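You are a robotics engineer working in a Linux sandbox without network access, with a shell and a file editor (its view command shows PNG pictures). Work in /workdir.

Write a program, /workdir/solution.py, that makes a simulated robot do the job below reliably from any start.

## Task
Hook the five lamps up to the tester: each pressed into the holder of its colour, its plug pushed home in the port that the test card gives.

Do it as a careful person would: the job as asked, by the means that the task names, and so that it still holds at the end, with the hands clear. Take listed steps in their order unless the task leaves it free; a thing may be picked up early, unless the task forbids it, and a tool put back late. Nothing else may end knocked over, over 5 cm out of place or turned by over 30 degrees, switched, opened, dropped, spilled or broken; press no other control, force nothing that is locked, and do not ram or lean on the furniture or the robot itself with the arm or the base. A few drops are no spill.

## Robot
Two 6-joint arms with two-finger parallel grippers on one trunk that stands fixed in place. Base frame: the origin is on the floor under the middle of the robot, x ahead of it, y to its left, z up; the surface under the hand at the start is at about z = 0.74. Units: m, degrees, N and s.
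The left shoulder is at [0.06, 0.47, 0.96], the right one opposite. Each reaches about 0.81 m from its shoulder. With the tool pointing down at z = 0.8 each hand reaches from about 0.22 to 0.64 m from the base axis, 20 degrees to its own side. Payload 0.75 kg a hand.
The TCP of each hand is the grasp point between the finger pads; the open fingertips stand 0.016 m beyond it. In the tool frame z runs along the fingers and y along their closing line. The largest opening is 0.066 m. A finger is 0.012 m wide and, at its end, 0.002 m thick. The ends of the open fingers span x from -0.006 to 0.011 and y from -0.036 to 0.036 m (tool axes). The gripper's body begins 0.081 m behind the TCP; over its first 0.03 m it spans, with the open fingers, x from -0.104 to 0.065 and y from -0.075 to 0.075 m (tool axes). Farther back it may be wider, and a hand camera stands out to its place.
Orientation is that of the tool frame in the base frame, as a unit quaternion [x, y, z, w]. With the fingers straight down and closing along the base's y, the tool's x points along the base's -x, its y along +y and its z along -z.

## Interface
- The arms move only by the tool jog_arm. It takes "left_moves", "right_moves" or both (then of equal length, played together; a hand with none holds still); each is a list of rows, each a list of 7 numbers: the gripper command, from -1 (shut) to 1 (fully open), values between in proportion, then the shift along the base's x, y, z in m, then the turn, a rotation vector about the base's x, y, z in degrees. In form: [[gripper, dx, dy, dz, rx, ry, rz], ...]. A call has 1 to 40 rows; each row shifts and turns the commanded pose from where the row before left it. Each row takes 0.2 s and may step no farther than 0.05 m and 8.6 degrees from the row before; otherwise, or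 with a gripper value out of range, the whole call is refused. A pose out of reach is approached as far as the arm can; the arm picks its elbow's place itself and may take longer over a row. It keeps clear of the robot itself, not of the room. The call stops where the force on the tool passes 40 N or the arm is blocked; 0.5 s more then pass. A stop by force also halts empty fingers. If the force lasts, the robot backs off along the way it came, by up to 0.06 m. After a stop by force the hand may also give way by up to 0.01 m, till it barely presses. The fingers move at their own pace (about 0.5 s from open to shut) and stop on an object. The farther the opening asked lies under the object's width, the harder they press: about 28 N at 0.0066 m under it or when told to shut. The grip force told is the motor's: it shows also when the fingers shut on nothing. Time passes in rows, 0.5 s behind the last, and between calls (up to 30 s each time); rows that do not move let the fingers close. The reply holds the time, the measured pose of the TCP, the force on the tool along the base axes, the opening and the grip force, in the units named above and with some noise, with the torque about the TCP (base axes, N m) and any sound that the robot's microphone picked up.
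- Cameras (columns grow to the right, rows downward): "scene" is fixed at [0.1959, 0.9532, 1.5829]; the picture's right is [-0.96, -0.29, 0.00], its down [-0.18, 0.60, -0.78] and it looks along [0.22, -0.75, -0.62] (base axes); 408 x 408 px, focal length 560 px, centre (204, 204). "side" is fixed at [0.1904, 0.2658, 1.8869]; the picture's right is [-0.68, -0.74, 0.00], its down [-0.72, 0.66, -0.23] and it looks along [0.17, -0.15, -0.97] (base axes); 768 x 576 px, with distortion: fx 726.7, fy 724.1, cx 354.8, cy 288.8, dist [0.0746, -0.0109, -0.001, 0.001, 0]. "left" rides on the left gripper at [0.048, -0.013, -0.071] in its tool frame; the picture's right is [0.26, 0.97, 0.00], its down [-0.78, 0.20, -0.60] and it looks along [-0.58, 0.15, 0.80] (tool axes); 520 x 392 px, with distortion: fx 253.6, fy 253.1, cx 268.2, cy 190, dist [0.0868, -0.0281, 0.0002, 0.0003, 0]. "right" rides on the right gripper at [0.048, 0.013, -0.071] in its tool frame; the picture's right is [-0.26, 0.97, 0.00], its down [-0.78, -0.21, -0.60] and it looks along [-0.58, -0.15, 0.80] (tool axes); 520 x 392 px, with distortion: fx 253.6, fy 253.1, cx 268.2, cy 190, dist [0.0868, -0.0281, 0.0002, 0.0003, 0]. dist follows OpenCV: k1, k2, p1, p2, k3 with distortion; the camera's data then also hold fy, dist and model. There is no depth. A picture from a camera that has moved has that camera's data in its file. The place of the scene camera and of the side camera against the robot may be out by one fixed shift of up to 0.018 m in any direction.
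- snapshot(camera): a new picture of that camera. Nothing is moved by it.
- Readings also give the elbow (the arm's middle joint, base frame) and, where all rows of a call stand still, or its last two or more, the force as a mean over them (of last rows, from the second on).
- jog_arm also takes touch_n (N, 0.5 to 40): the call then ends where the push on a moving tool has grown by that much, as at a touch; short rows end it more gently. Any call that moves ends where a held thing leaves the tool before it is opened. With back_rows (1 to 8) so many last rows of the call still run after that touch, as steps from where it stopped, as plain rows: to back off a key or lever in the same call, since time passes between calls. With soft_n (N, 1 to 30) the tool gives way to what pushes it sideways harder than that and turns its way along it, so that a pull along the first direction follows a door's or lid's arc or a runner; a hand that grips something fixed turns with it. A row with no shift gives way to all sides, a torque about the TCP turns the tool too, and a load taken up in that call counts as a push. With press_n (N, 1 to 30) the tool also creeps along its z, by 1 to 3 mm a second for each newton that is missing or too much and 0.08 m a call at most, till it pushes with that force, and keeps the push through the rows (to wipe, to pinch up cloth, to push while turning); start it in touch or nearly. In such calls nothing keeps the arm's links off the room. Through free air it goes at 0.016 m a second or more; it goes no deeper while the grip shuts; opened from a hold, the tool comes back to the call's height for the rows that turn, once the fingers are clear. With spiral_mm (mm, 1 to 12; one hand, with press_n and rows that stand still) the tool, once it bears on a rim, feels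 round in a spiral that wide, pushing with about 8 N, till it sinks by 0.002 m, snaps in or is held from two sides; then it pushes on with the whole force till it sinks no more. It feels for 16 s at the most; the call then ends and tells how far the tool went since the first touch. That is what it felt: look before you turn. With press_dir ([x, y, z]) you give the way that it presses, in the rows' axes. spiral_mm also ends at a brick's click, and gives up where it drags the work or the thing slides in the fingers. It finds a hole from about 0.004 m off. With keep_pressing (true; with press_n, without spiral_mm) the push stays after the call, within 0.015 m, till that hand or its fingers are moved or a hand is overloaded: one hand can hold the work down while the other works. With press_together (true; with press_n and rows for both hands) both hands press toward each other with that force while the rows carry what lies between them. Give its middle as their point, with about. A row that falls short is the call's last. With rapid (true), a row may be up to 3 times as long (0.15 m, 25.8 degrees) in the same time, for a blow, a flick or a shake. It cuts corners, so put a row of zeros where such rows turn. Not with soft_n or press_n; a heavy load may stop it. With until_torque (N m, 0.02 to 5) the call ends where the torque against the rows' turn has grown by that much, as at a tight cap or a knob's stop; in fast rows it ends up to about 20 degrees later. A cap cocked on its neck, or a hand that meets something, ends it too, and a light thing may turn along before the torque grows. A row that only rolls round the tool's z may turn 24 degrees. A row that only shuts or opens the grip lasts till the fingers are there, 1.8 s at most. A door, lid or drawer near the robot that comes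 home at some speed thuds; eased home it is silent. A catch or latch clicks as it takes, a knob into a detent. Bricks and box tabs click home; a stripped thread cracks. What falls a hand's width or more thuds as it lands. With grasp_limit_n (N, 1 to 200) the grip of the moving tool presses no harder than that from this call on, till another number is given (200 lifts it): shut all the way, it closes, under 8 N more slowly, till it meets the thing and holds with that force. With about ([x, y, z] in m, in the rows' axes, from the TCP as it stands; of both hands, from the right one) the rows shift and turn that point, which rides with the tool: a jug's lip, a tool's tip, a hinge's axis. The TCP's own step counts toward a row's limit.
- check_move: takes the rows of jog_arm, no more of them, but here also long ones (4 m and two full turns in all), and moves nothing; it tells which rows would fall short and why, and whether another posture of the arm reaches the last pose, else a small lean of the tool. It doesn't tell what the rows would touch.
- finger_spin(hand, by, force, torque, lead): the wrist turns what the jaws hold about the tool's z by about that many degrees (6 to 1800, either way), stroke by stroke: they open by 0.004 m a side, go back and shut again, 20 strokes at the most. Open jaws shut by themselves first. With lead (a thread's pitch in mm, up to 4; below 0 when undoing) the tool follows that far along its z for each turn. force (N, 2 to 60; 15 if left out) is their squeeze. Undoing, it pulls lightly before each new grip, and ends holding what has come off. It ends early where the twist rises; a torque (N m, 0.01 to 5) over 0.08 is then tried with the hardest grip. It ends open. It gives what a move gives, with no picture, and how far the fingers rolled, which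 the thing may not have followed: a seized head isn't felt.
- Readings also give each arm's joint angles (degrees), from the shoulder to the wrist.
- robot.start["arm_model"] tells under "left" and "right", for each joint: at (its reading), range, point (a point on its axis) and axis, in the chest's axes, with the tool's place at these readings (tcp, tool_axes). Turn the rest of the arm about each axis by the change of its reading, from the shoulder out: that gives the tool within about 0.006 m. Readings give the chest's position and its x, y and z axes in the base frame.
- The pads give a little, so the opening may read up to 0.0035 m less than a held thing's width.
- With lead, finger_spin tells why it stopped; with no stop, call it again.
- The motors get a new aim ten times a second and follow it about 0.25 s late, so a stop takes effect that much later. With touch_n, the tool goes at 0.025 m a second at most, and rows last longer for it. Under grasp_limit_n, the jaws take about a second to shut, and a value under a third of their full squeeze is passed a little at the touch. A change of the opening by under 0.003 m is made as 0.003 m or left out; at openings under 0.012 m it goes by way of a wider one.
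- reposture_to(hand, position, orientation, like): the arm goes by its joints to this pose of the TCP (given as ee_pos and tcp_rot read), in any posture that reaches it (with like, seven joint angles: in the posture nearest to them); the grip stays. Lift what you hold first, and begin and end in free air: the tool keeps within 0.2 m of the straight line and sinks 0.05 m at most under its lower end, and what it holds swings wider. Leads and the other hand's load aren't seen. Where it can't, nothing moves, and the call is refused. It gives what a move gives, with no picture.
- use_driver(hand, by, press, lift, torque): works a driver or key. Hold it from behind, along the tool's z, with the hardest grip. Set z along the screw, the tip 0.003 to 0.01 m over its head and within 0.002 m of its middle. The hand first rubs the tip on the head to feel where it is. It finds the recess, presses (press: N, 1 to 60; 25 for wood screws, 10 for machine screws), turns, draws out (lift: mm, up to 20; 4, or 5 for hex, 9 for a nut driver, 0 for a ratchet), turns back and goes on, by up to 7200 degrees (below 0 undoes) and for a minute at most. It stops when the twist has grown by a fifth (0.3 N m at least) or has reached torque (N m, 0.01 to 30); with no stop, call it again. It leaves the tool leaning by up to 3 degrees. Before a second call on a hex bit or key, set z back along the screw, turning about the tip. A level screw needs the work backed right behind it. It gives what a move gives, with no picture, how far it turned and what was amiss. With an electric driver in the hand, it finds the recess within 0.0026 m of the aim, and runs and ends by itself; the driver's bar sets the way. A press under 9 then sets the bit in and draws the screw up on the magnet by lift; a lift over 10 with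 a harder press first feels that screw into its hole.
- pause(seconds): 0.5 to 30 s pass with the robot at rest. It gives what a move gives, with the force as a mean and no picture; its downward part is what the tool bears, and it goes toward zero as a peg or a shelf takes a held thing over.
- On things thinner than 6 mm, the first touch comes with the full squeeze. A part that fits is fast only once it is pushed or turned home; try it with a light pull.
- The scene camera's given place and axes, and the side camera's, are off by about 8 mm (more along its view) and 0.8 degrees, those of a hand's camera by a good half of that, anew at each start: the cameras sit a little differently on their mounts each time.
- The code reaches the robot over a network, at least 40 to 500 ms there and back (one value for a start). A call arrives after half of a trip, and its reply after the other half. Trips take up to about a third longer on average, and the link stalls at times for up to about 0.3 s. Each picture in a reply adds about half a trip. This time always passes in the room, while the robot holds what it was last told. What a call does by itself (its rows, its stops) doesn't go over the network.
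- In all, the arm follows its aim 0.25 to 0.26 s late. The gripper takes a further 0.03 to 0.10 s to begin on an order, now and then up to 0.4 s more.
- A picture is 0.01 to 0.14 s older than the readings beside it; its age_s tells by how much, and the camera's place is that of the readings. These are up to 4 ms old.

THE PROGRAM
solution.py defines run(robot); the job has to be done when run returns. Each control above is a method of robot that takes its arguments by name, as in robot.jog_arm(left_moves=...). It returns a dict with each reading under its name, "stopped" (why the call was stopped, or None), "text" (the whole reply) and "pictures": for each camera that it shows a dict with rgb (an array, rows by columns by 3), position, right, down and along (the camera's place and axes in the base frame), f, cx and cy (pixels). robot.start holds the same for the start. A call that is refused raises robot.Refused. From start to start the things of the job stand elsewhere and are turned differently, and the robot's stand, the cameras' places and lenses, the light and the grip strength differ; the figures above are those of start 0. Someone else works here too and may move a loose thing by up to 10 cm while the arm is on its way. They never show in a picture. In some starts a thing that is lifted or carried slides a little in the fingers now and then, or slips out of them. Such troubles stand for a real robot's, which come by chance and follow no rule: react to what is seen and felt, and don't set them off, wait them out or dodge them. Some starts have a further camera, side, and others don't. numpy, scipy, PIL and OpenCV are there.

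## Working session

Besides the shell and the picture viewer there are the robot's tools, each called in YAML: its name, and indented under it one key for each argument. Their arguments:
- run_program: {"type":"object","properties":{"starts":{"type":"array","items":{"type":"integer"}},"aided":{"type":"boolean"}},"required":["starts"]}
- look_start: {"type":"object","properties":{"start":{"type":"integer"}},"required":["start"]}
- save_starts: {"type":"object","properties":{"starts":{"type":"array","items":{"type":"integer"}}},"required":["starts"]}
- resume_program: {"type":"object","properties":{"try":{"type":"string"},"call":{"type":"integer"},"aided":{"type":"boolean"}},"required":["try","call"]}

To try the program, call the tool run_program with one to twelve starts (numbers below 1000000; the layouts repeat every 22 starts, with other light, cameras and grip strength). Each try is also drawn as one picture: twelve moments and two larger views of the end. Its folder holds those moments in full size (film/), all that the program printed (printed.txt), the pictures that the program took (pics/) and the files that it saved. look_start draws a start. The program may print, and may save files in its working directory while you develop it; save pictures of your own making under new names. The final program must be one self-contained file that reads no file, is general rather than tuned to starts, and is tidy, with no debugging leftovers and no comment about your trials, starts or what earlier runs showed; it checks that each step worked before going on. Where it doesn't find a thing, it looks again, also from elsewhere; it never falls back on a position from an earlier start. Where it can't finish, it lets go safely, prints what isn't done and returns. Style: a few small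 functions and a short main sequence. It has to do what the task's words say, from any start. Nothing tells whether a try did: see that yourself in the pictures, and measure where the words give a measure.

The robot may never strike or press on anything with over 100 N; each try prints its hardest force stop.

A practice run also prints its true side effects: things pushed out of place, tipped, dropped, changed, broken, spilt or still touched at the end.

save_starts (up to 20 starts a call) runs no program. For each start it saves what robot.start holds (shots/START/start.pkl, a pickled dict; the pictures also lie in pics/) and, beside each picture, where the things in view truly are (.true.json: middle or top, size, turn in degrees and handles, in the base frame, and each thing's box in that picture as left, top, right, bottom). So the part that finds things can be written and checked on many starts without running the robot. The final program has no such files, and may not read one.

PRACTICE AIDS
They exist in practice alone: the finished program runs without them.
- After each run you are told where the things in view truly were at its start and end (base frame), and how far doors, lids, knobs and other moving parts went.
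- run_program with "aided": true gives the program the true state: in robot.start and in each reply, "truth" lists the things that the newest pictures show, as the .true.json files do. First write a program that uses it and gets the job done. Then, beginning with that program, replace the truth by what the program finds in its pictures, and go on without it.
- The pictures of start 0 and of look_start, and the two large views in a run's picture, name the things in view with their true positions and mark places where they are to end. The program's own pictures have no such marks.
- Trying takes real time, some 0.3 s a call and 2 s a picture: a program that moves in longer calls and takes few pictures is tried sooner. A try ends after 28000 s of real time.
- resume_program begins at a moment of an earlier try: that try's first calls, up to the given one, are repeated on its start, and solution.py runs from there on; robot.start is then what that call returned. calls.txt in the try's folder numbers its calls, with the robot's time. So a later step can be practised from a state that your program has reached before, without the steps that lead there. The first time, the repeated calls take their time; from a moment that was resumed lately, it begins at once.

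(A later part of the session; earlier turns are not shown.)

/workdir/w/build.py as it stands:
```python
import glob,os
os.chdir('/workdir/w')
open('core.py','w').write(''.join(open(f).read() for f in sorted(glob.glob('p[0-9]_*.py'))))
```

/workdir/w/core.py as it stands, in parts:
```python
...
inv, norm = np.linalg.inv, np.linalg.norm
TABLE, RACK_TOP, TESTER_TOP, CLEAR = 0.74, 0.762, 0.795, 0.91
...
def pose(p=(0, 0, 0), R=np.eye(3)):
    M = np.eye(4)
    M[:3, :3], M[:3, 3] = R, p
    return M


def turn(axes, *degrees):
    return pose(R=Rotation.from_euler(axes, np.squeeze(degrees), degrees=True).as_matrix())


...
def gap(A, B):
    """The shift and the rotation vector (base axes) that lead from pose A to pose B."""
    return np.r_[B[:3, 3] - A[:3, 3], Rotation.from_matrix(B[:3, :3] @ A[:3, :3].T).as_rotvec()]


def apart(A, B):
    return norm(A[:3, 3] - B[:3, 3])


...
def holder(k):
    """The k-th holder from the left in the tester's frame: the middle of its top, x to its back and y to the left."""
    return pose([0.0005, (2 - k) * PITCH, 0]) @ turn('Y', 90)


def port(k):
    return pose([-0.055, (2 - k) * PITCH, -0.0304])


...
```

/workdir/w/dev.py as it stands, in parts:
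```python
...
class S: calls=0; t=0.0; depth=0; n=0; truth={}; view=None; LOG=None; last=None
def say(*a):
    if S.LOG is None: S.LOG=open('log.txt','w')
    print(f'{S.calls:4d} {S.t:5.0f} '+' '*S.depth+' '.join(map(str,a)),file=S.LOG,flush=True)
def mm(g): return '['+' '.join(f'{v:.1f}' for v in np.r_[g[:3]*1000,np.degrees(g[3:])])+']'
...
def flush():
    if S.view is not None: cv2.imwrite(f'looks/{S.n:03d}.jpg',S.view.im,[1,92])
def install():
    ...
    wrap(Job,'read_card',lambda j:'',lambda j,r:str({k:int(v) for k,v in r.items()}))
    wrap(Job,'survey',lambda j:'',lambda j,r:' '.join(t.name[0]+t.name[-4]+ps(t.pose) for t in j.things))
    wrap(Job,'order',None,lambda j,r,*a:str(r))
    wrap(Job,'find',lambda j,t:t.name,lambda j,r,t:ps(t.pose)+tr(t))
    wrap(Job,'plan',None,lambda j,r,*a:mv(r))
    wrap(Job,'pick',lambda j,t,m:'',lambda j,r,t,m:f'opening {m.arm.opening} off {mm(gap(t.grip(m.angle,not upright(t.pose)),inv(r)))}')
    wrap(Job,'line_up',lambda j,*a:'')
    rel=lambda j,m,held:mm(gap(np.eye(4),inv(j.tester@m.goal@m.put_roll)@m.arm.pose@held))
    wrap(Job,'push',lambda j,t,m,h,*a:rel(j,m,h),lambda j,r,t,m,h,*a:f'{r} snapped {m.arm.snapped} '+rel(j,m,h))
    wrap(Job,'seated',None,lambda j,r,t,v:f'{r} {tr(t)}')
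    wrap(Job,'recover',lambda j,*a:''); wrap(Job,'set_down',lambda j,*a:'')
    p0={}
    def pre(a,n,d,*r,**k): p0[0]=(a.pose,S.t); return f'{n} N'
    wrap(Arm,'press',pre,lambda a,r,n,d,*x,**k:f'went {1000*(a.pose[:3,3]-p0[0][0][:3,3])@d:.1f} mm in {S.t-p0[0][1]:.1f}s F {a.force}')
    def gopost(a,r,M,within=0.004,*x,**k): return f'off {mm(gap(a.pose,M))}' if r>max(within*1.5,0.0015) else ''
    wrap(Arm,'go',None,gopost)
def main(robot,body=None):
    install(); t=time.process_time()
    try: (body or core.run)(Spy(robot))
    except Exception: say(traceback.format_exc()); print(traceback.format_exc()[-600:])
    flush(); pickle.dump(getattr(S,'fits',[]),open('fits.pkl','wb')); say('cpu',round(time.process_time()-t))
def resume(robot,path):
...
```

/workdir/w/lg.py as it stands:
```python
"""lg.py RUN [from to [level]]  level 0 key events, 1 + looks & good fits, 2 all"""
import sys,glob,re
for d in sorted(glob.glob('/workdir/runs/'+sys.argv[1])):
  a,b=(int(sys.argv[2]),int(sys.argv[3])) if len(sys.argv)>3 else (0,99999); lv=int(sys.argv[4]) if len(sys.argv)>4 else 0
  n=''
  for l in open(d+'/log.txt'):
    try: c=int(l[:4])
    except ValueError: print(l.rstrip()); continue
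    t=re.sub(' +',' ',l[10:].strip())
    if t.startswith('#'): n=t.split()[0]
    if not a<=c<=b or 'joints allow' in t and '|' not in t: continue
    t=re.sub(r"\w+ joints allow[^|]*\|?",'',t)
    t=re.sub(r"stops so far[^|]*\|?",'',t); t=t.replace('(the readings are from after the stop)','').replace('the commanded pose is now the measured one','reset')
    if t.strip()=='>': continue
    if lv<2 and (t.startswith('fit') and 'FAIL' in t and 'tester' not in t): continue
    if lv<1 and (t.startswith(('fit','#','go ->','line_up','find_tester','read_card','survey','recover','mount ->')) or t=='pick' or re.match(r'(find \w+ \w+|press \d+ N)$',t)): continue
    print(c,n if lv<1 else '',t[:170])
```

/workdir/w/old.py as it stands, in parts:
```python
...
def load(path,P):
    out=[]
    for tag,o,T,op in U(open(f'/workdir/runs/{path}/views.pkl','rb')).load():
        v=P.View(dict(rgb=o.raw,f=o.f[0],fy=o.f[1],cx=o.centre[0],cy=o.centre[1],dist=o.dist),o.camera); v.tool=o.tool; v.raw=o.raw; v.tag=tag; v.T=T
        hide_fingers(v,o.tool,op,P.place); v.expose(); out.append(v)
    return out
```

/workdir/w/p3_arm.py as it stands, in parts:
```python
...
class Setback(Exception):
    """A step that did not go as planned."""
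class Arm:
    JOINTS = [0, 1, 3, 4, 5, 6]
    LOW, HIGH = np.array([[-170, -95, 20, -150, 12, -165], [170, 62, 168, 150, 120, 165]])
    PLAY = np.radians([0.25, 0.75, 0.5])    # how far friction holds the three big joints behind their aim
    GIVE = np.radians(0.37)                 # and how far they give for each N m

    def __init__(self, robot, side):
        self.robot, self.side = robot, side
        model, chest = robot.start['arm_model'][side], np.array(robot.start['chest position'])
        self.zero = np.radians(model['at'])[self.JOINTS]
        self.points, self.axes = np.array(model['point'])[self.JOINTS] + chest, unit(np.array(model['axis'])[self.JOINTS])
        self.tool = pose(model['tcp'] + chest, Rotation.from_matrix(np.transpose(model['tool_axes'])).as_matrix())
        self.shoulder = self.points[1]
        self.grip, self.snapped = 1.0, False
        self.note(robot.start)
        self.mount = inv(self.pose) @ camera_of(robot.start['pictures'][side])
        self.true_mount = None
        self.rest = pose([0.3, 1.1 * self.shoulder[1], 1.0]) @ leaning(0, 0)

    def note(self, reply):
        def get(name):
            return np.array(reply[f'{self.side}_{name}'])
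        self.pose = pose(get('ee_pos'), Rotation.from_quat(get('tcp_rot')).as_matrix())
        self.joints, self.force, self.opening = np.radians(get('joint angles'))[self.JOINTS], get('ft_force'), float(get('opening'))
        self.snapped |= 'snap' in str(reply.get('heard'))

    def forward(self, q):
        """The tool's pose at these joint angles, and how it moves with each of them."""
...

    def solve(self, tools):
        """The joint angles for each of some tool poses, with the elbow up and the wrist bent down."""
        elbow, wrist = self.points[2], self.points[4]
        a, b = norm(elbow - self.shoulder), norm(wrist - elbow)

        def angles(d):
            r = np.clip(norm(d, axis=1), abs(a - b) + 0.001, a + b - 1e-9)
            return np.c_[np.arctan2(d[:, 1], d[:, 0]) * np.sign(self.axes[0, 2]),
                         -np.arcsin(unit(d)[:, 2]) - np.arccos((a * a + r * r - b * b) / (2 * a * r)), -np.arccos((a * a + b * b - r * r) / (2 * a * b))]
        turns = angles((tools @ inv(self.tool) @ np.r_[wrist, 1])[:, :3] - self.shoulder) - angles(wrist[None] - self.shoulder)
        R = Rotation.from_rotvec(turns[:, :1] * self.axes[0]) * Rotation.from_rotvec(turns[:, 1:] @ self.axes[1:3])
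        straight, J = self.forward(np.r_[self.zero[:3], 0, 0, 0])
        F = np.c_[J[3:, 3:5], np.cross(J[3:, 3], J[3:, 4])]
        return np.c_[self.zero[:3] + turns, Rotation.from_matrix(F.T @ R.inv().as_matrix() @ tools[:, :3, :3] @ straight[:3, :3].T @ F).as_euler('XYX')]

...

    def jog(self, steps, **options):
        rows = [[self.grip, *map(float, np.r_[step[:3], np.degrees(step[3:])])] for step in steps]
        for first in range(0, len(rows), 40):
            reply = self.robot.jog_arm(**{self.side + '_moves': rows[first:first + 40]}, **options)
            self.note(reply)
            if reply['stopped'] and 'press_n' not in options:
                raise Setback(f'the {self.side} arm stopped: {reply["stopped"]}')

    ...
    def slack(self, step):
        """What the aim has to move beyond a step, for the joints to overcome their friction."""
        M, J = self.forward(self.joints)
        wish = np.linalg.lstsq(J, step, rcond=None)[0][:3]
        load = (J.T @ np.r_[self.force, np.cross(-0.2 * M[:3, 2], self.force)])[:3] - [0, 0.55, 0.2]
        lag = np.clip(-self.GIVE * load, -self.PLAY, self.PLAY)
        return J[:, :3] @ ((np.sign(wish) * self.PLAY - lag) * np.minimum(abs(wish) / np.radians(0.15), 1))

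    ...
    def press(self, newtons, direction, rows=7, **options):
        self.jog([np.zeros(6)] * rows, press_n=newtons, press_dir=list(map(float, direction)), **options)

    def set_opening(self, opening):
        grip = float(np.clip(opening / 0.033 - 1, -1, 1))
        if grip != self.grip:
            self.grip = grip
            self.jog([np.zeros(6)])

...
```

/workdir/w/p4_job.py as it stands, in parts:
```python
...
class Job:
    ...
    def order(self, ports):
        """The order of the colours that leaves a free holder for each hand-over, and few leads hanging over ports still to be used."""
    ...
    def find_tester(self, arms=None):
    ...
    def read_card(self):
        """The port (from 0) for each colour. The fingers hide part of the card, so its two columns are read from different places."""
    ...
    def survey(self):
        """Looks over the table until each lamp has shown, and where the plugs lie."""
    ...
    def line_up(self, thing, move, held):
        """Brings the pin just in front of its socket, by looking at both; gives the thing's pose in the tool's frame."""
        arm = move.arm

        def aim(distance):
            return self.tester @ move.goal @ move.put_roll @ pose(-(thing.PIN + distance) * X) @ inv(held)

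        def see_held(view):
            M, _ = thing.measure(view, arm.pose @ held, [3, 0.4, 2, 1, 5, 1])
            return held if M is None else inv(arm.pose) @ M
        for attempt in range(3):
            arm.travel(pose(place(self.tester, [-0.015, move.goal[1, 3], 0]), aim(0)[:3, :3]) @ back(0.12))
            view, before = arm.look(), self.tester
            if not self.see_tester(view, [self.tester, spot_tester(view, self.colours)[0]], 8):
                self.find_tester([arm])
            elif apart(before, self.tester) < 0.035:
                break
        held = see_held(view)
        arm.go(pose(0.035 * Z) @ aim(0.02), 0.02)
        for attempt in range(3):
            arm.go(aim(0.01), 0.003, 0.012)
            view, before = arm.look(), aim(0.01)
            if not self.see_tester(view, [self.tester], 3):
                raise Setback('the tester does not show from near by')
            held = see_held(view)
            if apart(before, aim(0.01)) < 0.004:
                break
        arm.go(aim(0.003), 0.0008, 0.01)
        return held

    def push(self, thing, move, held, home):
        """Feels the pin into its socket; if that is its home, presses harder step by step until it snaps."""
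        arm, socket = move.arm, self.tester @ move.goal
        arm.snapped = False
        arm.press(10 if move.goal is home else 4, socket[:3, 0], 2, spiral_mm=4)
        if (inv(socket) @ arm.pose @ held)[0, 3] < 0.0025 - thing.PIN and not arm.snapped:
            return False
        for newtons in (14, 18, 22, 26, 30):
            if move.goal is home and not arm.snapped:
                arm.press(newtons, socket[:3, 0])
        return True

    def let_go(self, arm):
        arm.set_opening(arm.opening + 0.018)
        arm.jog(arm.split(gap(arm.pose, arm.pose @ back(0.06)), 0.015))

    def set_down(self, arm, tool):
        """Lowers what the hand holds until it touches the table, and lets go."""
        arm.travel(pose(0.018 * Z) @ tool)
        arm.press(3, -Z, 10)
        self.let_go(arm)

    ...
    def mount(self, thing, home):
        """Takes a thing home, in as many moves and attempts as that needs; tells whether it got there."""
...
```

View /workdir/start0/pics/000_side.png

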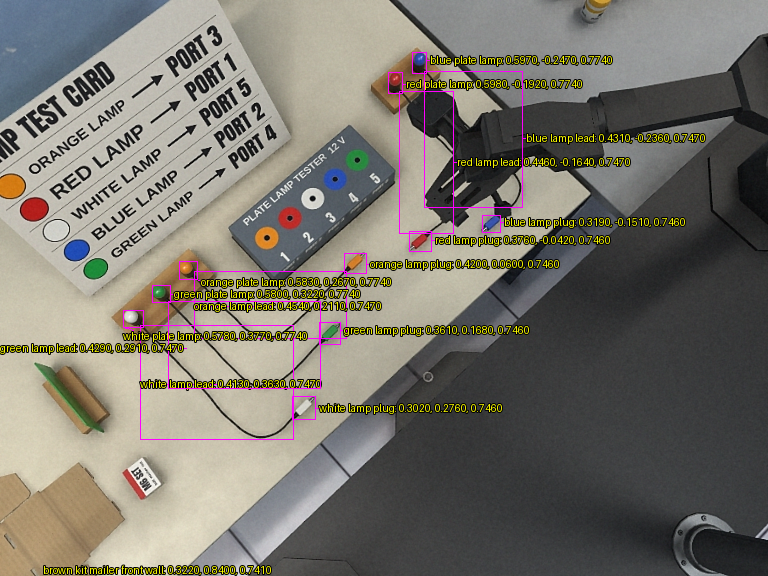

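```bash
cd /workdir; cat > w/t25.py <<'E'
import sys,pickle; sys.path.insert(0,'/workdir/w')
from core import *
np.set_printoptions(precision=2,suppress=True,linewidth=200)
for s in (19,0):
    D=pickle.load(open(f'runs/018_start{s}/D.pkl','rb'))
    for k,lag,F,T,J,P,q in D:
        tau=J.T@np.r_[F,T]
        print(s,k,(P[:3,3]*1000).round(1),'F',F,'lag',np.degrees(lag),'tau',tau)
E
python3 w/t25.py
```

```text
19 0 [ 398.2 -437.5  816.1] F [-2.71  1.77  1.59] lag [  0.01   0.15   0.14 -27.15   0.11  27.15] tau [ 0.65 -0.14  0.73  0.   -0.24 -0.01]
19 0 [ 396.5 -437.7  811. ] F [-5.01  1.18  2.54] lag [ -0.03   0.12   0.17 -38.99   0.54  38.97] tau [ 0.53 -0.12  1.54  0.   -0.24 -0.02]
19 0 [ 396.  -438.8  807. ] F [-5.66 -1.19  2.78] lag [  0.09   0.2    0.37 -46.38   1.15  46.14] tau [-0.16 -0.    1.94  0.01 -0.06 -0.02]
19 0 [ 400.7 -438.8  804.6] F [-0.39 -2.11  1.98] lag [ 0.05 -0.02  0.34 -7.85  0.22  7.39] tau [-0.66 -0.46 -0.06  0.01  0.17 -0.01]
19 0 [ 400.2 -437.7  800.5] F [ 2.02 -0.63  3.11] lag [ 0.1   0.    0.09  1.15  0.   -1.31] tau [-0.21 -1.22 -1.42 -0.05  0.51 -0.05]
19 0 [ 400.5 -437.5  796.8] F [ 2.11 -0.07  3.36] lag [ 0.06  0.04  0.16  0.45  0.09 -0.64] tau [-0.04 -1.31 -1.51 -0.06  0.5  -0.04]
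19 0 [ 400.6 -437.7  792.8] F [2.74 0.03 4.23] lag [ 0.11  0.03  0.17  0.61  0.11 -0.76] tau [-0.06 -1.76 -2.01 -0.04  0.74 -0.02]
19 0 [ 400.6 -437.7  788.3] F [2.51 0.24 4.22] lag [ 0.02 -0.08  0.18 -0.41 -0.03  0.21] tau [ 0.   -1.74 -1.9  -0.02  0.7   0.  ]
19 0 [ 400.6 -437.6  784.5] F [2.29 0.61 4.23] lag [ 0.1  -0.02  0.24  0.37  0.23 -0.52] tau [ 0.13 -1.7  -1.79 -0.03  0.64 -0.  ]
19 0 [ 400.7 -437.8  781. ] F [2.42 1.01 4.37] lag [ 0.14  0.09  0.18  0.49  0.16 -0.61] tau [ 0.3  -1.73 -1.83 -0.08  0.62 -0.04]
19 0 [ 400.2 -437.8  776.1] F [1.89 0.95 4.26] lag [ 0.13 -0.07  0.15  0.58  0.09 -0.7 ] tau [ 0.27 -1.63 -1.57 -0.06  0.55 -0.02]
19 0 [ 399.9 -438.2  772. ] F [1.18 0.6  4.53] lag [ 0.13 -0.06  0.09  0.    0.03 -0.11] tau [ 0.21 -1.6  -1.28 -0.09  0.48 -0.07]
19 0 [ 399.2 -438.3  768. ] F [0.81 0.49 4.49] lag [ 0.12  0.02  0.01 -0.19  0.14 -0.05] tau [ 0.15 -1.56 -1.12 -0.04  0.45 -0.01]
19 0 [ 399.2 -439.4  764.7] F [ 0.16 -0.98  4.25] lag [ 0.14  0.17 -0.07 -1.4   0.08  0.99] tau [-0.33 -1.33 -0.69  0.03  0.33  0.  ]
19 1 [ 394.7 -441.5  768.9] F [-4.73 -2.93  4.94] lag [-0.06 -0.19  0.15 -0.18 -0.36 -0.25] tau [-0.81 -0.49  1.75  0.35  0.76 -0.03]
19 1 [ 394.3 -441.4  765.1] F [-5.04 -3.21  5.32] lag [-0.12 -0.12  0.1  -0.34 -0.38 -0.25] tau [-0.91 -0.5   1.91  0.37  0.91 -0.03]
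19 1 [ 393.7 -441.6  760.9] F [-4.69 -3.03  5.63] lag [-0.13 -0.12 -0.02 -0.16 -0.37 -0.47] tau [-0.86 -0.67  1.7   0.36  0.83 -0.01]
19 1 [ 394.5 -441.5  759.6] F [-10.12  -0.91  15.96] lag [-0.32  0.27  0.03 -0.79 -0.81 -0.15] tau [-0.01 -2.93  2.32  0.5   1.24 -0.08]
19 1 [ 394.6 -441.5  759.3] F [-15.88   0.31  28.21] lag [-0.64  0.87 -0.08 -1.59 -1.43  0.26] tau [ 0.61 -5.7   2.95  0.63  1.91 -0.16]
19 2 [ 399.1 -440.8  769.3] F [1.36 0.21 3.88] lag [ 0.02 -0.08 -0.17 -0.35  0.17  0.18] tau [ 0.07 -1.41 -1.05  0.3   0.25  0.02]
19 2 [ 399.  -441.1  765.3] F [1.85 0.48 3.72] lag [ 0.08 -0.08 -0.18 -0.33  0.15  0.22] tau [ 0.14 -1.45 -1.2   0.35  0.23  0.02]
19 2 [ 398.  -441.2  760.4] F [0.56 0.71 3.93] lag [ 0.18 -0.21 -0.3  -0.56  0.14  0.6 ] tau [ 0.3  -1.24 -0.61  0.2   0.47 -0.01]
19 2 [ 398.  -441.2  758.8] F [-2.9  -0.24 11.48] lag [ 0.23  0.22 -0.37 -0.24 -0.13  0.37] tau [-0.04 -3.12 -0.32  0.14  0.91  0.04]
19 2 [ 398.1 -441.4  758.6] F [-6.91 -2.02 22.66] lag [ 0.5   0.81 -0.46 -0.02 -0.78  0.15] tau [-0.55 -5.95 -0.21  0.11  1.75  0.09]
19 2 [ 398.1 -441.5  758.5] F [-11.61  -2.85  32.06] lag [ 0.71  1.51 -0.75 -0.11 -1.18  0.33] tau [-0.67 -8.02  0.53 -0.06  2.72  0.11]
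0 0 [ 398.6 -440.1  815.3] F [-2.71 -0.33  1.69] lag [  0.04   0.09   0.16 -30.83  -0.1   30.82] tau [-0.07 -0.14  0.82 -0.02  0.32 -0.02]
0 0 [ 397.1 -439.7  811.5] F [-4.63 -0.99  1.99] lag [ -0.03   0.31   0.27 -64.74   0.2   64.78] tau [-0.19  0.04  1.6  -0.01  0.5  -0.02]
0 0 [ 396.1 -439.6  807.7] F [-5.66 -0.07  2.3 ] lag [  0.07   0.49   0.37 -81.74   1.17  81.95] tau [ 0.09  0.12  1.98  0.01  0.47 -0.01]
0 0 [ 396.1 -439.1  803.5] F [-6.07 -0.18  3.  ] lag [  0.01   0.45   0.68 -83.36   2.12  83.62] tau [ 0.08 -0.03  2.02  0.01  0.35 -0.01]
0 0 [ 396.7 -439.4  800.9] F [-5.7  -0.43  2.97] lag [  0.03   0.71   1.03 -88.27   2.94  88.57] tau [ 0.03 -0.05  1.9  -0.03  0.35 -0.05]
0 0 [ 397.6 -438.4  796.6] F [-5.76  0.11  3.05] lag [  0.02   0.57   1.44 -74.91   4.16  75.15] tau [ 0.16 -0.11  1.86  0.03 -0.    0.02]
0 0 [ 397.7 -438.4  793.9] F [-5.84 -0.81  2.63] lag [  0.01   0.89   1.7  -76.12   5.05  76.12] tau [-0.01  0.1   2.07 -0.02 -0.05 -0.03]
0 0 [ 400.7 -436.4  788.5] F [-0.43 -0.63  2.76] lag [-0.43  0.14  0.49  1.6   1.01 -1.63] tau [-0.18 -0.69 -0.2  -0.01  0.03 -0.02]
0 0 [ 400.1 -436.4  784.4] F [1.47 1.57 3.91] lag [-0.43  0.19  0.43  1.52  1.11 -1.55] tau [ 0.49 -1.49 -1.43 -0.05  0.48 -0.  ]
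0 0 [ 400.  -436.5  780.8] F [1.6  1.26 4.15] lag [-0.43  0.28  0.26  1.69  0.81 -1.72] tau [ 0.4  -1.56 -1.47 -0.06  0.5  -0.02]
0 0 [ 399.5 -437.2  776.7] F [0.98 1.19 4.2 ] lag [-0.38  0.34  0.28  0.72  1.1  -0.78] tau [ 0.4  -1.45 -1.17 -0.07  0.38 -0.03]
0 0 [ 398.9 -437.9  772. ] F [-1.03  0.63  4.67] lag [-0.45  0.26  0.25 -1.11  1.1   0.79] tau [ 0.29 -1.26 -0.33 -0.07  0.11 -0.05]
0 0 [ 397.8 -439.2  768.1] F [-1.53 -2.33  3.9 ] lag [-0.47  0.42  0.14 -3.36  1.35  2.84] tau [-0.72 -0.82  0.23  0.08 -0.03  0.01]
0 0 [ 397.2 -439.5  763.5] F [-1.78 -0.32  4.25] lag [-0.45  0.35  0.09 -3.19  1.34  2.93] tau [-0.05 -0.94  0.18  0.01 -0.04 -0.  ]
0 1 [ 394.5 -441.8  768.1] F [-4.19 -2.37  5.2 ] lag [ 0.01 -0.01  0.06 -0.42 -0.17 -0.02] tau [-0.68 -0.68  1.42  0.28  0.82 -0.03]
0 1 [ 394.3 -441.9  764.5] F [-3.88 -2.24  5.12] lag [-0.06  0.04  0.07 -0.69 -0.31  0.17] tau [-0.65 -0.68  1.33  0.26  0.81 -0.04]
0 1 [ 395.5 -441.9  761. ] F [-3.84 -1.4   5.48] lag [ 0.07  0.1   0.15 -0.48 -0.2   0.27] tau [-0.39 -0.89  1.09  0.21  0.78 -0.03]
0 1 [ 394.6 -442.1  756.8] F [-3.76 -1.34  5.18] lag [-0.02  0.08  0.02 -0.46 -0.3   0.14] tau [-0.38 -0.8   1.12  0.24  0.72 -0.01]
0 1 [ 395.  -442.3  755.9] F [-11.98  -0.64  19.56] lag [-0.15  0.62 -0.06 -1.07 -0.66  0.23] tau [ 0.17 -3.71  2.63  0.47  1.62 -0.18]
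0 1 [ 395.1 -442.4  755.7] F [-17.34   0.07  31.17] lag [-0.18  1.42 -0.28 -1.74 -0.75  0.77] tau [ 0.54 -6.27  3.33  0.73  2.05 -0.15]
0 2 [ 398.9 -441.5  768.6] F [ 1.58 -0.23  4.21] lag [-0.06  0.18 -0.25 -0.17  0.42  0.13] tau [-0.05 -1.58 -1.24  0.29  0.2  -0.01]
0 2 [ 398.2 -441.6  764.3] F [-0.33  0.11  3.67] lag [ 0.03  0.13 -0.35 -0.31  0.36  0.28] tau [-0.03 -1.15 -0.4   0.2   0.25  0.06]
0 2 [ 397.5 -441.3  761.3] F [-1.82 -0.05  5.94] lag [ 0.01  0.34 -0.38  0.12  0.14 -0.05] tau [ 0.03 -1.49  0.03  0.06  0.6   0.05]
0 2 [ 397.7 -441.6  761. ] F [-6.73 -2.57 18.28] lag [ 0.25  0.94 -0.48  0.31 -0.39 -0.16] tau [-0.67 -4.6   0.22 -0.14  1.34  0.03]
0 2 [ 397.8 -442.1  760.7] F [-12.18  -3.7   29.6 ] lag [ 0.57  1.5  -0.54  0.62 -1.07 -0.33] tau [-0.97 -7.16  0.99 -0.25  2.43  0.13]
```

```bash
cd /workdir
python3 - <<'E'
import re
s=open('/workdir/w/p3_arm.py').read()
s=s.replace("""    PLAY = np.radians([0.25, 0.75, 0.5])    # how far friction holds the three big joints behind their aim
    GIVE = np.radians(0.37)                 # and how far they give for each N m
""","""    PLAY = np.radians([0.3, 1.3, 1.0])                  # how far friction lets a big joint's aim go to and fro without moving it
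    GIVE = np.radians([0.5, 0.32, 0.38, 3, 0.65, 3])    # how far each joint gives for one N m
""")
s=s.replace("""        self.grip, self.snapped = 1.0, False
""","""        self.grip, self.snapped, self.slack = 1.0, False, np.array([self.PLAY, self.PLAY]) / 2
""")
s=s.replace("""        self.joints, self.force, self.opening = np.radians(get('joint angles'))[self.JOINTS], get('ft_force'), float(get('opening'))
""","""        self.joints, self.opening = np.radians(get('joint angles'))[self.JOINTS], float(get('opening'))
        self.force = get('mean force' if f'{self.side}_mean force' in reply else 'ft_force')
""")
a=s.index("    def jog(self"); b=s.index("    def set_opening")
s=s[:a]+'''    def jog(self, steps):
        """Moves the aim by these steps, and keeps track of the slack that each big joint has left, backwards and forwards."""
        start, joints = self.pose, self.joints
        rows = [[self.grip, *map(float, np.r_[step[:3], np.degrees(step[3:])])] for step in steps]
        for first in range(0, len(rows), 40):
            reply = self.robot.jog_arm(**{self.side + '_moves': rows[first:first + 40]})
            self.note(reply)
            if reply['stopped']:
                raise Setback(f'the {self.side} arm stopped: {reply["stopped"]}')
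        moved = (self.joints - joints)[:3]
        taken_up = np.linalg.lstsq(self.jacobian(), np.sum(steps, 0) - gap(start, self.pose), rcond=None)[0][:3]
        self.slack = np.clip(self.slack + [taken_up, -taken_up], 0, 1.8 * self.PLAY)
        self.slack = np.where(abs(moved) > np.radians(2.5), self.PLAY, self.slack) * ([-moved, moved] < np.radians([0.15]))

    @staticmethod
    def split(step, stride=0.03):
        n = int(max(norm(step[:3]) / stride, np.degrees(norm(step[3:])) / 8.4)) + 1
        return [step / n] * n

    def shift(self, step, stride=0.02):
        """Moves the tool by a step, slack included. Small steps are left to the big joints, whose friction is known."""
        J = self.jacobian()
        if norm(step[:3]) < 0.006 and norm(step[3:]) < np.radians(1.5):
            step = J[:, :3] @ np.linalg.solve(J[:3, :3], step[:3])
        wish = np.linalg.lstsq(J, step, rcond=None)[0][:3]
        extra = np.where(wish > 0, self.slack[1], -self.slack[0]) * (abs(wish) > np.radians(0.05))
        self.jog(self.split(step + J[:, :3] @ extra, stride) + [np.zeros(6)] * 2)

    def go(self, target, within=0.004, stride=0.02, tries=6):
        """Moves straight to a pose and corrects until the readings are that near it; ends early if the hand is held up."""
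        held_up = 0
        for _ in range(tries):
            start, step = self.pose, gap(self.pose, target)
            if held_up == 2 or norm(step[:3]) < within and np.degrees(norm(step[3:])) < 1.5 + 200 * within:
                break
            self.shift(step, stride)
            held_up += norm(step[:3]) > 0.003 and apart(start, self.pose) < 0.25 * norm(step[:3])
        return apart(self.pose, target)

    def travel(self, target, within=0.008):
        """Goes to a pose above the things, turning as even joint motion would, which keeps the wrist from flipping."""
        up, over = (pose(max(CLEAR - M[2, 3], 0) * Z) @ M for M in (self.pose, target))
        start, end = self.solve(np.array([up, over]))
        way, swing = over[:3, 3] - up[:3, 3], np.degrees(abs(end - start))
        shares = np.linspace(0, 1, int(max(norm(way) / 0.03, swing.sum() / 14, swing.max() / 8)) + 2)[1:-1]
        path = [self.pose, up, *(pose(up[:3, 3] + t * way, self.forward(start + t * (end - start))[0][:3, :3]) for t in shares), over, target]
        self.jog([row for step in map(gap, path, path[1:]) if step.any() for row in self.split(step)])
        self.go(target, within, tries=3)

    def bear(self, force, tool):
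        """Moves the aim by as much as the joints give when the force on the tool changes to this one; the tool keeps the given turn."""
        J = self.jacobian()
        step = J * self.GIVE @ J[:3].T @ (self.force - force) + np.r_[0, 0, 0, 0.7 * gap(self.pose, tool)[3:]]
        self.jog(self.split(step, 0.004) + [np.zeros(6)] * 3)

'''+s[b:]
s=s.replace('''    def solve(self, tools):''','''    def jacobian(self):
        return self.forward(self.joints)[1]

    def solve(self, tools):''')
open('/workdir/w/p3_arm.py','w').write(s)

s=open('/workdir/w/p4_job.py').read()
s=s.replace("""        arm.go(aim(0.003), 0.0008, 0.01)
        return held
""","""        arm.go(aim(0.007), 0.0012, 0.01)
        arm.go(aim(0.0025), 0.0009, 0.01, 4)
        return held
""")
a=s.index("    def push(self"); b=s.index("    def let_go")
s=s[:a]+'''    def push(self, thing, move, held, home):
        """Slides the pin into its socket; if that is its home, presses harder step by step until it snaps."""
        arm, socket = move.arm, self.tester @ move.goal
        way, idle, start, newtons = socket[:3, 0], arm.force, arm.pose, 3

        def depth():
            return (inv(socket) @ arm.pose @ held)[0, 3] + thing.PIN
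        arm.snapped = False
        arm.shift(np.r_[min(0.0015 - depth(), 0.005) * way, 0, 0, 0])
        while not arm.snapped and newtons < (30 if move.goal is home and depth() > 0.003 else 5 if depth() > 0.003 else 10) and depth() < thing.PIN + 0.008:
            before = depth()
            arm.bear(idle - newtons * way, start)
            newtons += 3 * (depth() - before < 0.0008)
        entered = arm.snapped or depth() > 0.003
        arm.bear(np.zeros(3), arm.pose)
        return entered

'''+s[b:]
s=s.replace("""        arm.travel(pose(0.018 * Z) @ tool)
        arm.press(3, -Z, 10)
""","""        arm.travel(pose(0.018 * Z) @ tool)
        arm.go(pose(0.004 * Z) @ tool, 0.002)
""")
open('/workdir/w/p4_job.py','w').write(s)

s=open('/workdir/w/dev.py').read()
a=s.index("    p0={}"); b=s.index("    def gopost")
s=s[:a]+'''    p0={}
    def pre(a,f,t): p0[0]=(a.pose,a.force); S.bears=getattr(S,'bears',[]); return ''
    f0=Arm.bear
    def bear(a,f,t):
        P,F,J=a.pose,a.force,a.jacobian(); f0(a,f,t)
        S.bears=getattr(S,'bears',[]); S.bears.append((S.calls,P,F,J,f,t,a.pose,a.force,np.array(S.last[a.side+'_torque'])))
        say('bear',f.round(1),'got',a.force.round(1),'went',mm(gap(P,a.pose)),'from start',mm(gap(t,a.pose)))
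    Arm.bear=bear
    s0=Arm.shift
    def shift(a,step,*x):
        P,sl=a.pose,a.slack; s0(a,step,*x); say('  shift',mm(step),'miss',mm(step-gap(P,a.pose)),np.degrees(sl).round(1).tolist())
    Arm.shift=shift
'''+s[b:]
s=s.replace("flush(); pickle.dump(getattr(S,'fits',[]),open('fits.pkl','wb'))","flush(); pickle.dump(getattr(S,'fits',[]),open('fits.pkl','wb')); pickle.dump(getattr(S,'bears',[]),open('bears.pkl','wb'))")
s=s.replace("lambda j,t,m,h,*a:rel(j,m,h),","lambda j,t,m,h,*a:rel(j,m,h)+f' q {np.degrees(m.arm.joints).round()} F {m.arm.force}',")
open('/workdir/w/dev.py','w').write(s)
s=open('/workdir/w/lg.py').read()
s=s.replace("if lv<1 and (t.startswith(('fit',","if lv<2 and t.startswith('shift'): continue\n    if lv<1 and (t.startswith(('bear','fit',")
open('/workdir/w/lg.py','w').write(s)
E
python3 w/build.py; grep -n "mean force" -r runs/018_start19/log.txt | head -2
cat > solution.py <<'E'
import sys; sys.path.insert(0,'/workdir/w')
import dev
from dev import *
def body(robot):
    job=Job(robot); job.find_tester(); ports=job.read_card(); job.survey()
    for colour in job.order(ports)[:2]:
        for thing,home in ((job.lamps[colour],holder(job.colours.index(colour))),(job.plugs[colour],port(ports[colour]))): job.mount(thing,home)
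def run(robot): dev.main(robot,body)
E
```

```text
(no output)
```

run_program:
  starts: [19,3]
  aided: true

```text
start 19: the program ran to its end; ended at 720 s after 337 calls; force stops 1, the hardest at 40 N; side effects: none; picture: runs/019_start19/film.png
truly, at the start (base frame, m): orange lamp lead middle [0.378, 0.119, 0.747]; orange plate lamp middle [0.514, 0.155, 0.774], turned -97.0 degrees; orange lamp plug middle [0.322, -0.025, 0.746], turned -98.0 degrees; red lamp lead middle [0.383, -0.247, 0.747]; red plate lamp middle [0.536, -0.272, 0.774], turned -90.0 degrees; red lamp plug middle [0.311, -0.126, 0.746], turned -97.0 degrees; white lamp lead middle [0.361, 0.275, 0.747]; white plate lamp middle [0.526, 0.264, 0.774], turned -97.0 degrees; white lamp plug middle [0.238, 0.206, 0.746], turned 56.0 degrees; blue lamp lead middle [0.37, -0.319, 0.747]; blue plate lamp middle [0.536, -0.327, 0.774], turned -90.0 degrees; blue lamp plug middle [0.256, -0.236, 0.746], turned 123.0 degrees; green lamp lead middle [0.365, 0.202, 0.747]; green plate lamp middle [0.52, 0.209, 0.774], turned -97.0 degrees; green lamp plug middle [0.28, 0.091, 0.746], turned -89.0 degrees; lamp tester middle [0.504, -0.041, 0.768], turned -102.0 degrees
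truly, at the end (base frame, m): orange lamp lead middle [0.406, 0.039, 0.765]; orange plate lamp middle [0.521, 0.052, 0.807], turned -107.0 degrees; orange lamp plug middle [0.448, -0.041, 0.766], turned -84.0 degrees; red lamp lead middle [0.383, -0.247, 0.747]; red plate lamp middle [0.536, -0.272, 0.774], turned -90.0 degrees; red lamp plug middle [0.311, -0.126, 0.746], turned -40.0 degrees; white lamp lead middle [0.382, -0.067, 0.749]; white plate lamp middle [0.356, -0.089, 0.751], turned -25.0 degrees; white lamp plug middle [0.41, -0.097, 0.751], turned 174.0 degrees; blue lamp lead middle [0.37, -0.319, 0.747]; blue plate lamp middle [0.536, -0.327, 0.774], turned -90.0 degrees; blue lamp plug middle [0.256, -0.236, 0.746], turned 123.0 degrees; green lamp lead middle [0.365, 0.204, 0.747]; green plate lamp middle [0.519, 0.213, 0.774], turned -97.0 degrees; green lamp plug middle [0.28, 0.09, 0.746], turned -57.0 degrees; lamp tester middle [0.517, -0.044, 0.768], turned -92.0 degrees
truly, parts that move: brown kit mailer right inner wall turns from 90 (shut) to 0 (open) degrees: 0 at the start, 0 to 0 on the way, 0 at the end
/workdir/w/core.py:183: RuntimeWarning: divide by zero encountered in scalar divide
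  size = norm(sigma[:3]) * view.f[0] / apart(view.camera, guess)
the white lamp is not where it was; trying again
the white lamp is not where it was; trying again
no hand can get at the white lamp; trying again
the left arm stopped: stopped in row 3 (left hand): the force on the tool passed its limit at 40 N (the readings are from after the stop); the commanded pose is now the measured one; trying again
the fingers did not get round the white lamp; trying again
the white plug is not where it was; trying again
the white plug is not where it was; trying again
the white plug is not where it was; trying again
the white plug is not where it was; trying again
the white plug is not where it was; trying again

start 3: the program ran to its end; ended at 230 s after 119 calls; force stops 2, the hardest at 40 N; side effects: lamp orange plug is still touched; picture: runs/019_start3/film.png
truly, at the start (base frame, m): orange lamp lead middle [0.401, 0.196, 0.747]; orange plate lamp middle [0.527, 0.258, 0.774], turned -85.0 degrees; orange lamp plug middle [0.374, 0.044, 0.746], turned -87.0 degrees; red lamp lead middle [0.394, -0.197, 0.747]; red plate lamp middle [0.542, -0.242, 0.774], turned -98.0 degrees; red lamp plug middle [0.339, -0.068, 0.746], turned -105.0 degrees; white lamp lead middle [0.353, 0.346, 0.747]; white plate lamp middle [0.518, 0.367, 0.774], turned -85.0 degrees; white lamp plug middle [0.246, 0.254, 0.746], turned 67.0 degrees; blue lamp lead middle [0.371, -0.267, 0.747]; blue plate lamp middle [0.535, -0.297, 0.774], turned -98.0 degrees; blue lamp plug middle [0.27, -0.169, 0.746], turned 115.0 degrees; green lamp lead middle [0.372, 0.275, 0.747]; green plate lamp middle [0.522, 0.313, 0.774], turned -85.0 degrees; green lamp plug middle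 [0.31, 0.149, 0.746], turned -78.0 degrees; lamp tester middle [0.521, -0.002, 0.768], turned -107.0 degrees
truly, at the end (base frame, m): orange lamp lead middle [0.433, 0.117, 0.768]; orange plate lamp middle [0.548, 0.094, 0.807], turned -121.0 degrees; orange lamp plug middle [0.446, 0.029, 0.769], turned 73.0 degrees; red lamp lead middle [0.394, -0.197, 0.747]; red plate lamp middle [0.542, -0.242, 0.774], turned -98.0 degrees; red lamp plug middle [0.339, -0.068, 0.746], turned -105.0 degrees; white lamp lead middle [0.353, 0.346, 0.747]; white plate lamp middle [0.518, 0.369, 0.774], turned -87.0 degrees; white lamp plug middle [0.246, 0.254, 0.746], turned 45.0 degrees; blue lamp lead middle [0.371, -0.267, 0.747]; blue plate lamp middle [0.535, -0.297, 0.774], turned -98.0 degrees; blue lamp plug middle [0.27, -0.169, 0.746], turned 115.0 degrees; green lamp lead middle [0.371, 0.276, 0.747]; green plate lamp middle [0.521, 0.314, 0.774], turned -87.0 degrees; green lamp plug middle [0.31, 0.149, 0.746], turned -60.0 degrees; lamp tester middle [0.514, 0.004, 0.768], turned -111.0 degrees
/workdir/w/core.py:183: RuntimeWarning: divide by zero encountered in scalar divide
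  size = norm(sigma[:3]) * view.f[0] / apart(view.camera, guess)
the left arm stopped: stopped in row 13 (left hand): the force on the tool passed its limit at 40 N (the readings are from after the stop); the commanded pose is now the measured one; trying again
)
    ~~~~~~~~~~^^^^^^^^^^^^^^^^^^^^^^^^
  File "/workdir/w/core.py", line 590, in travel
    self.jog([row for step in map(gap, path, path[1:]) if step.any() for row in self.split(step)])
    ~~~~~~~~^^^^^^^^^^^^^^^^^^^^^^^^^^^^^^^^^^^^^^^^^^^^^^^^^^^^^^^^^^^^^^^^^^^^^^^^^^^^^^^^^^^^^^
  File "/workdir/w/core.py", line 552, in jog
    raise Setback(f'the {self.side} arm stopped: {reply["stopped"]}')
core.Setback: the left arm stopped: stopped in row 4 (left hand): the force on the tool passed its limit at 40 N (the readings are from after the stop); the commanded pose is now the measured one
```

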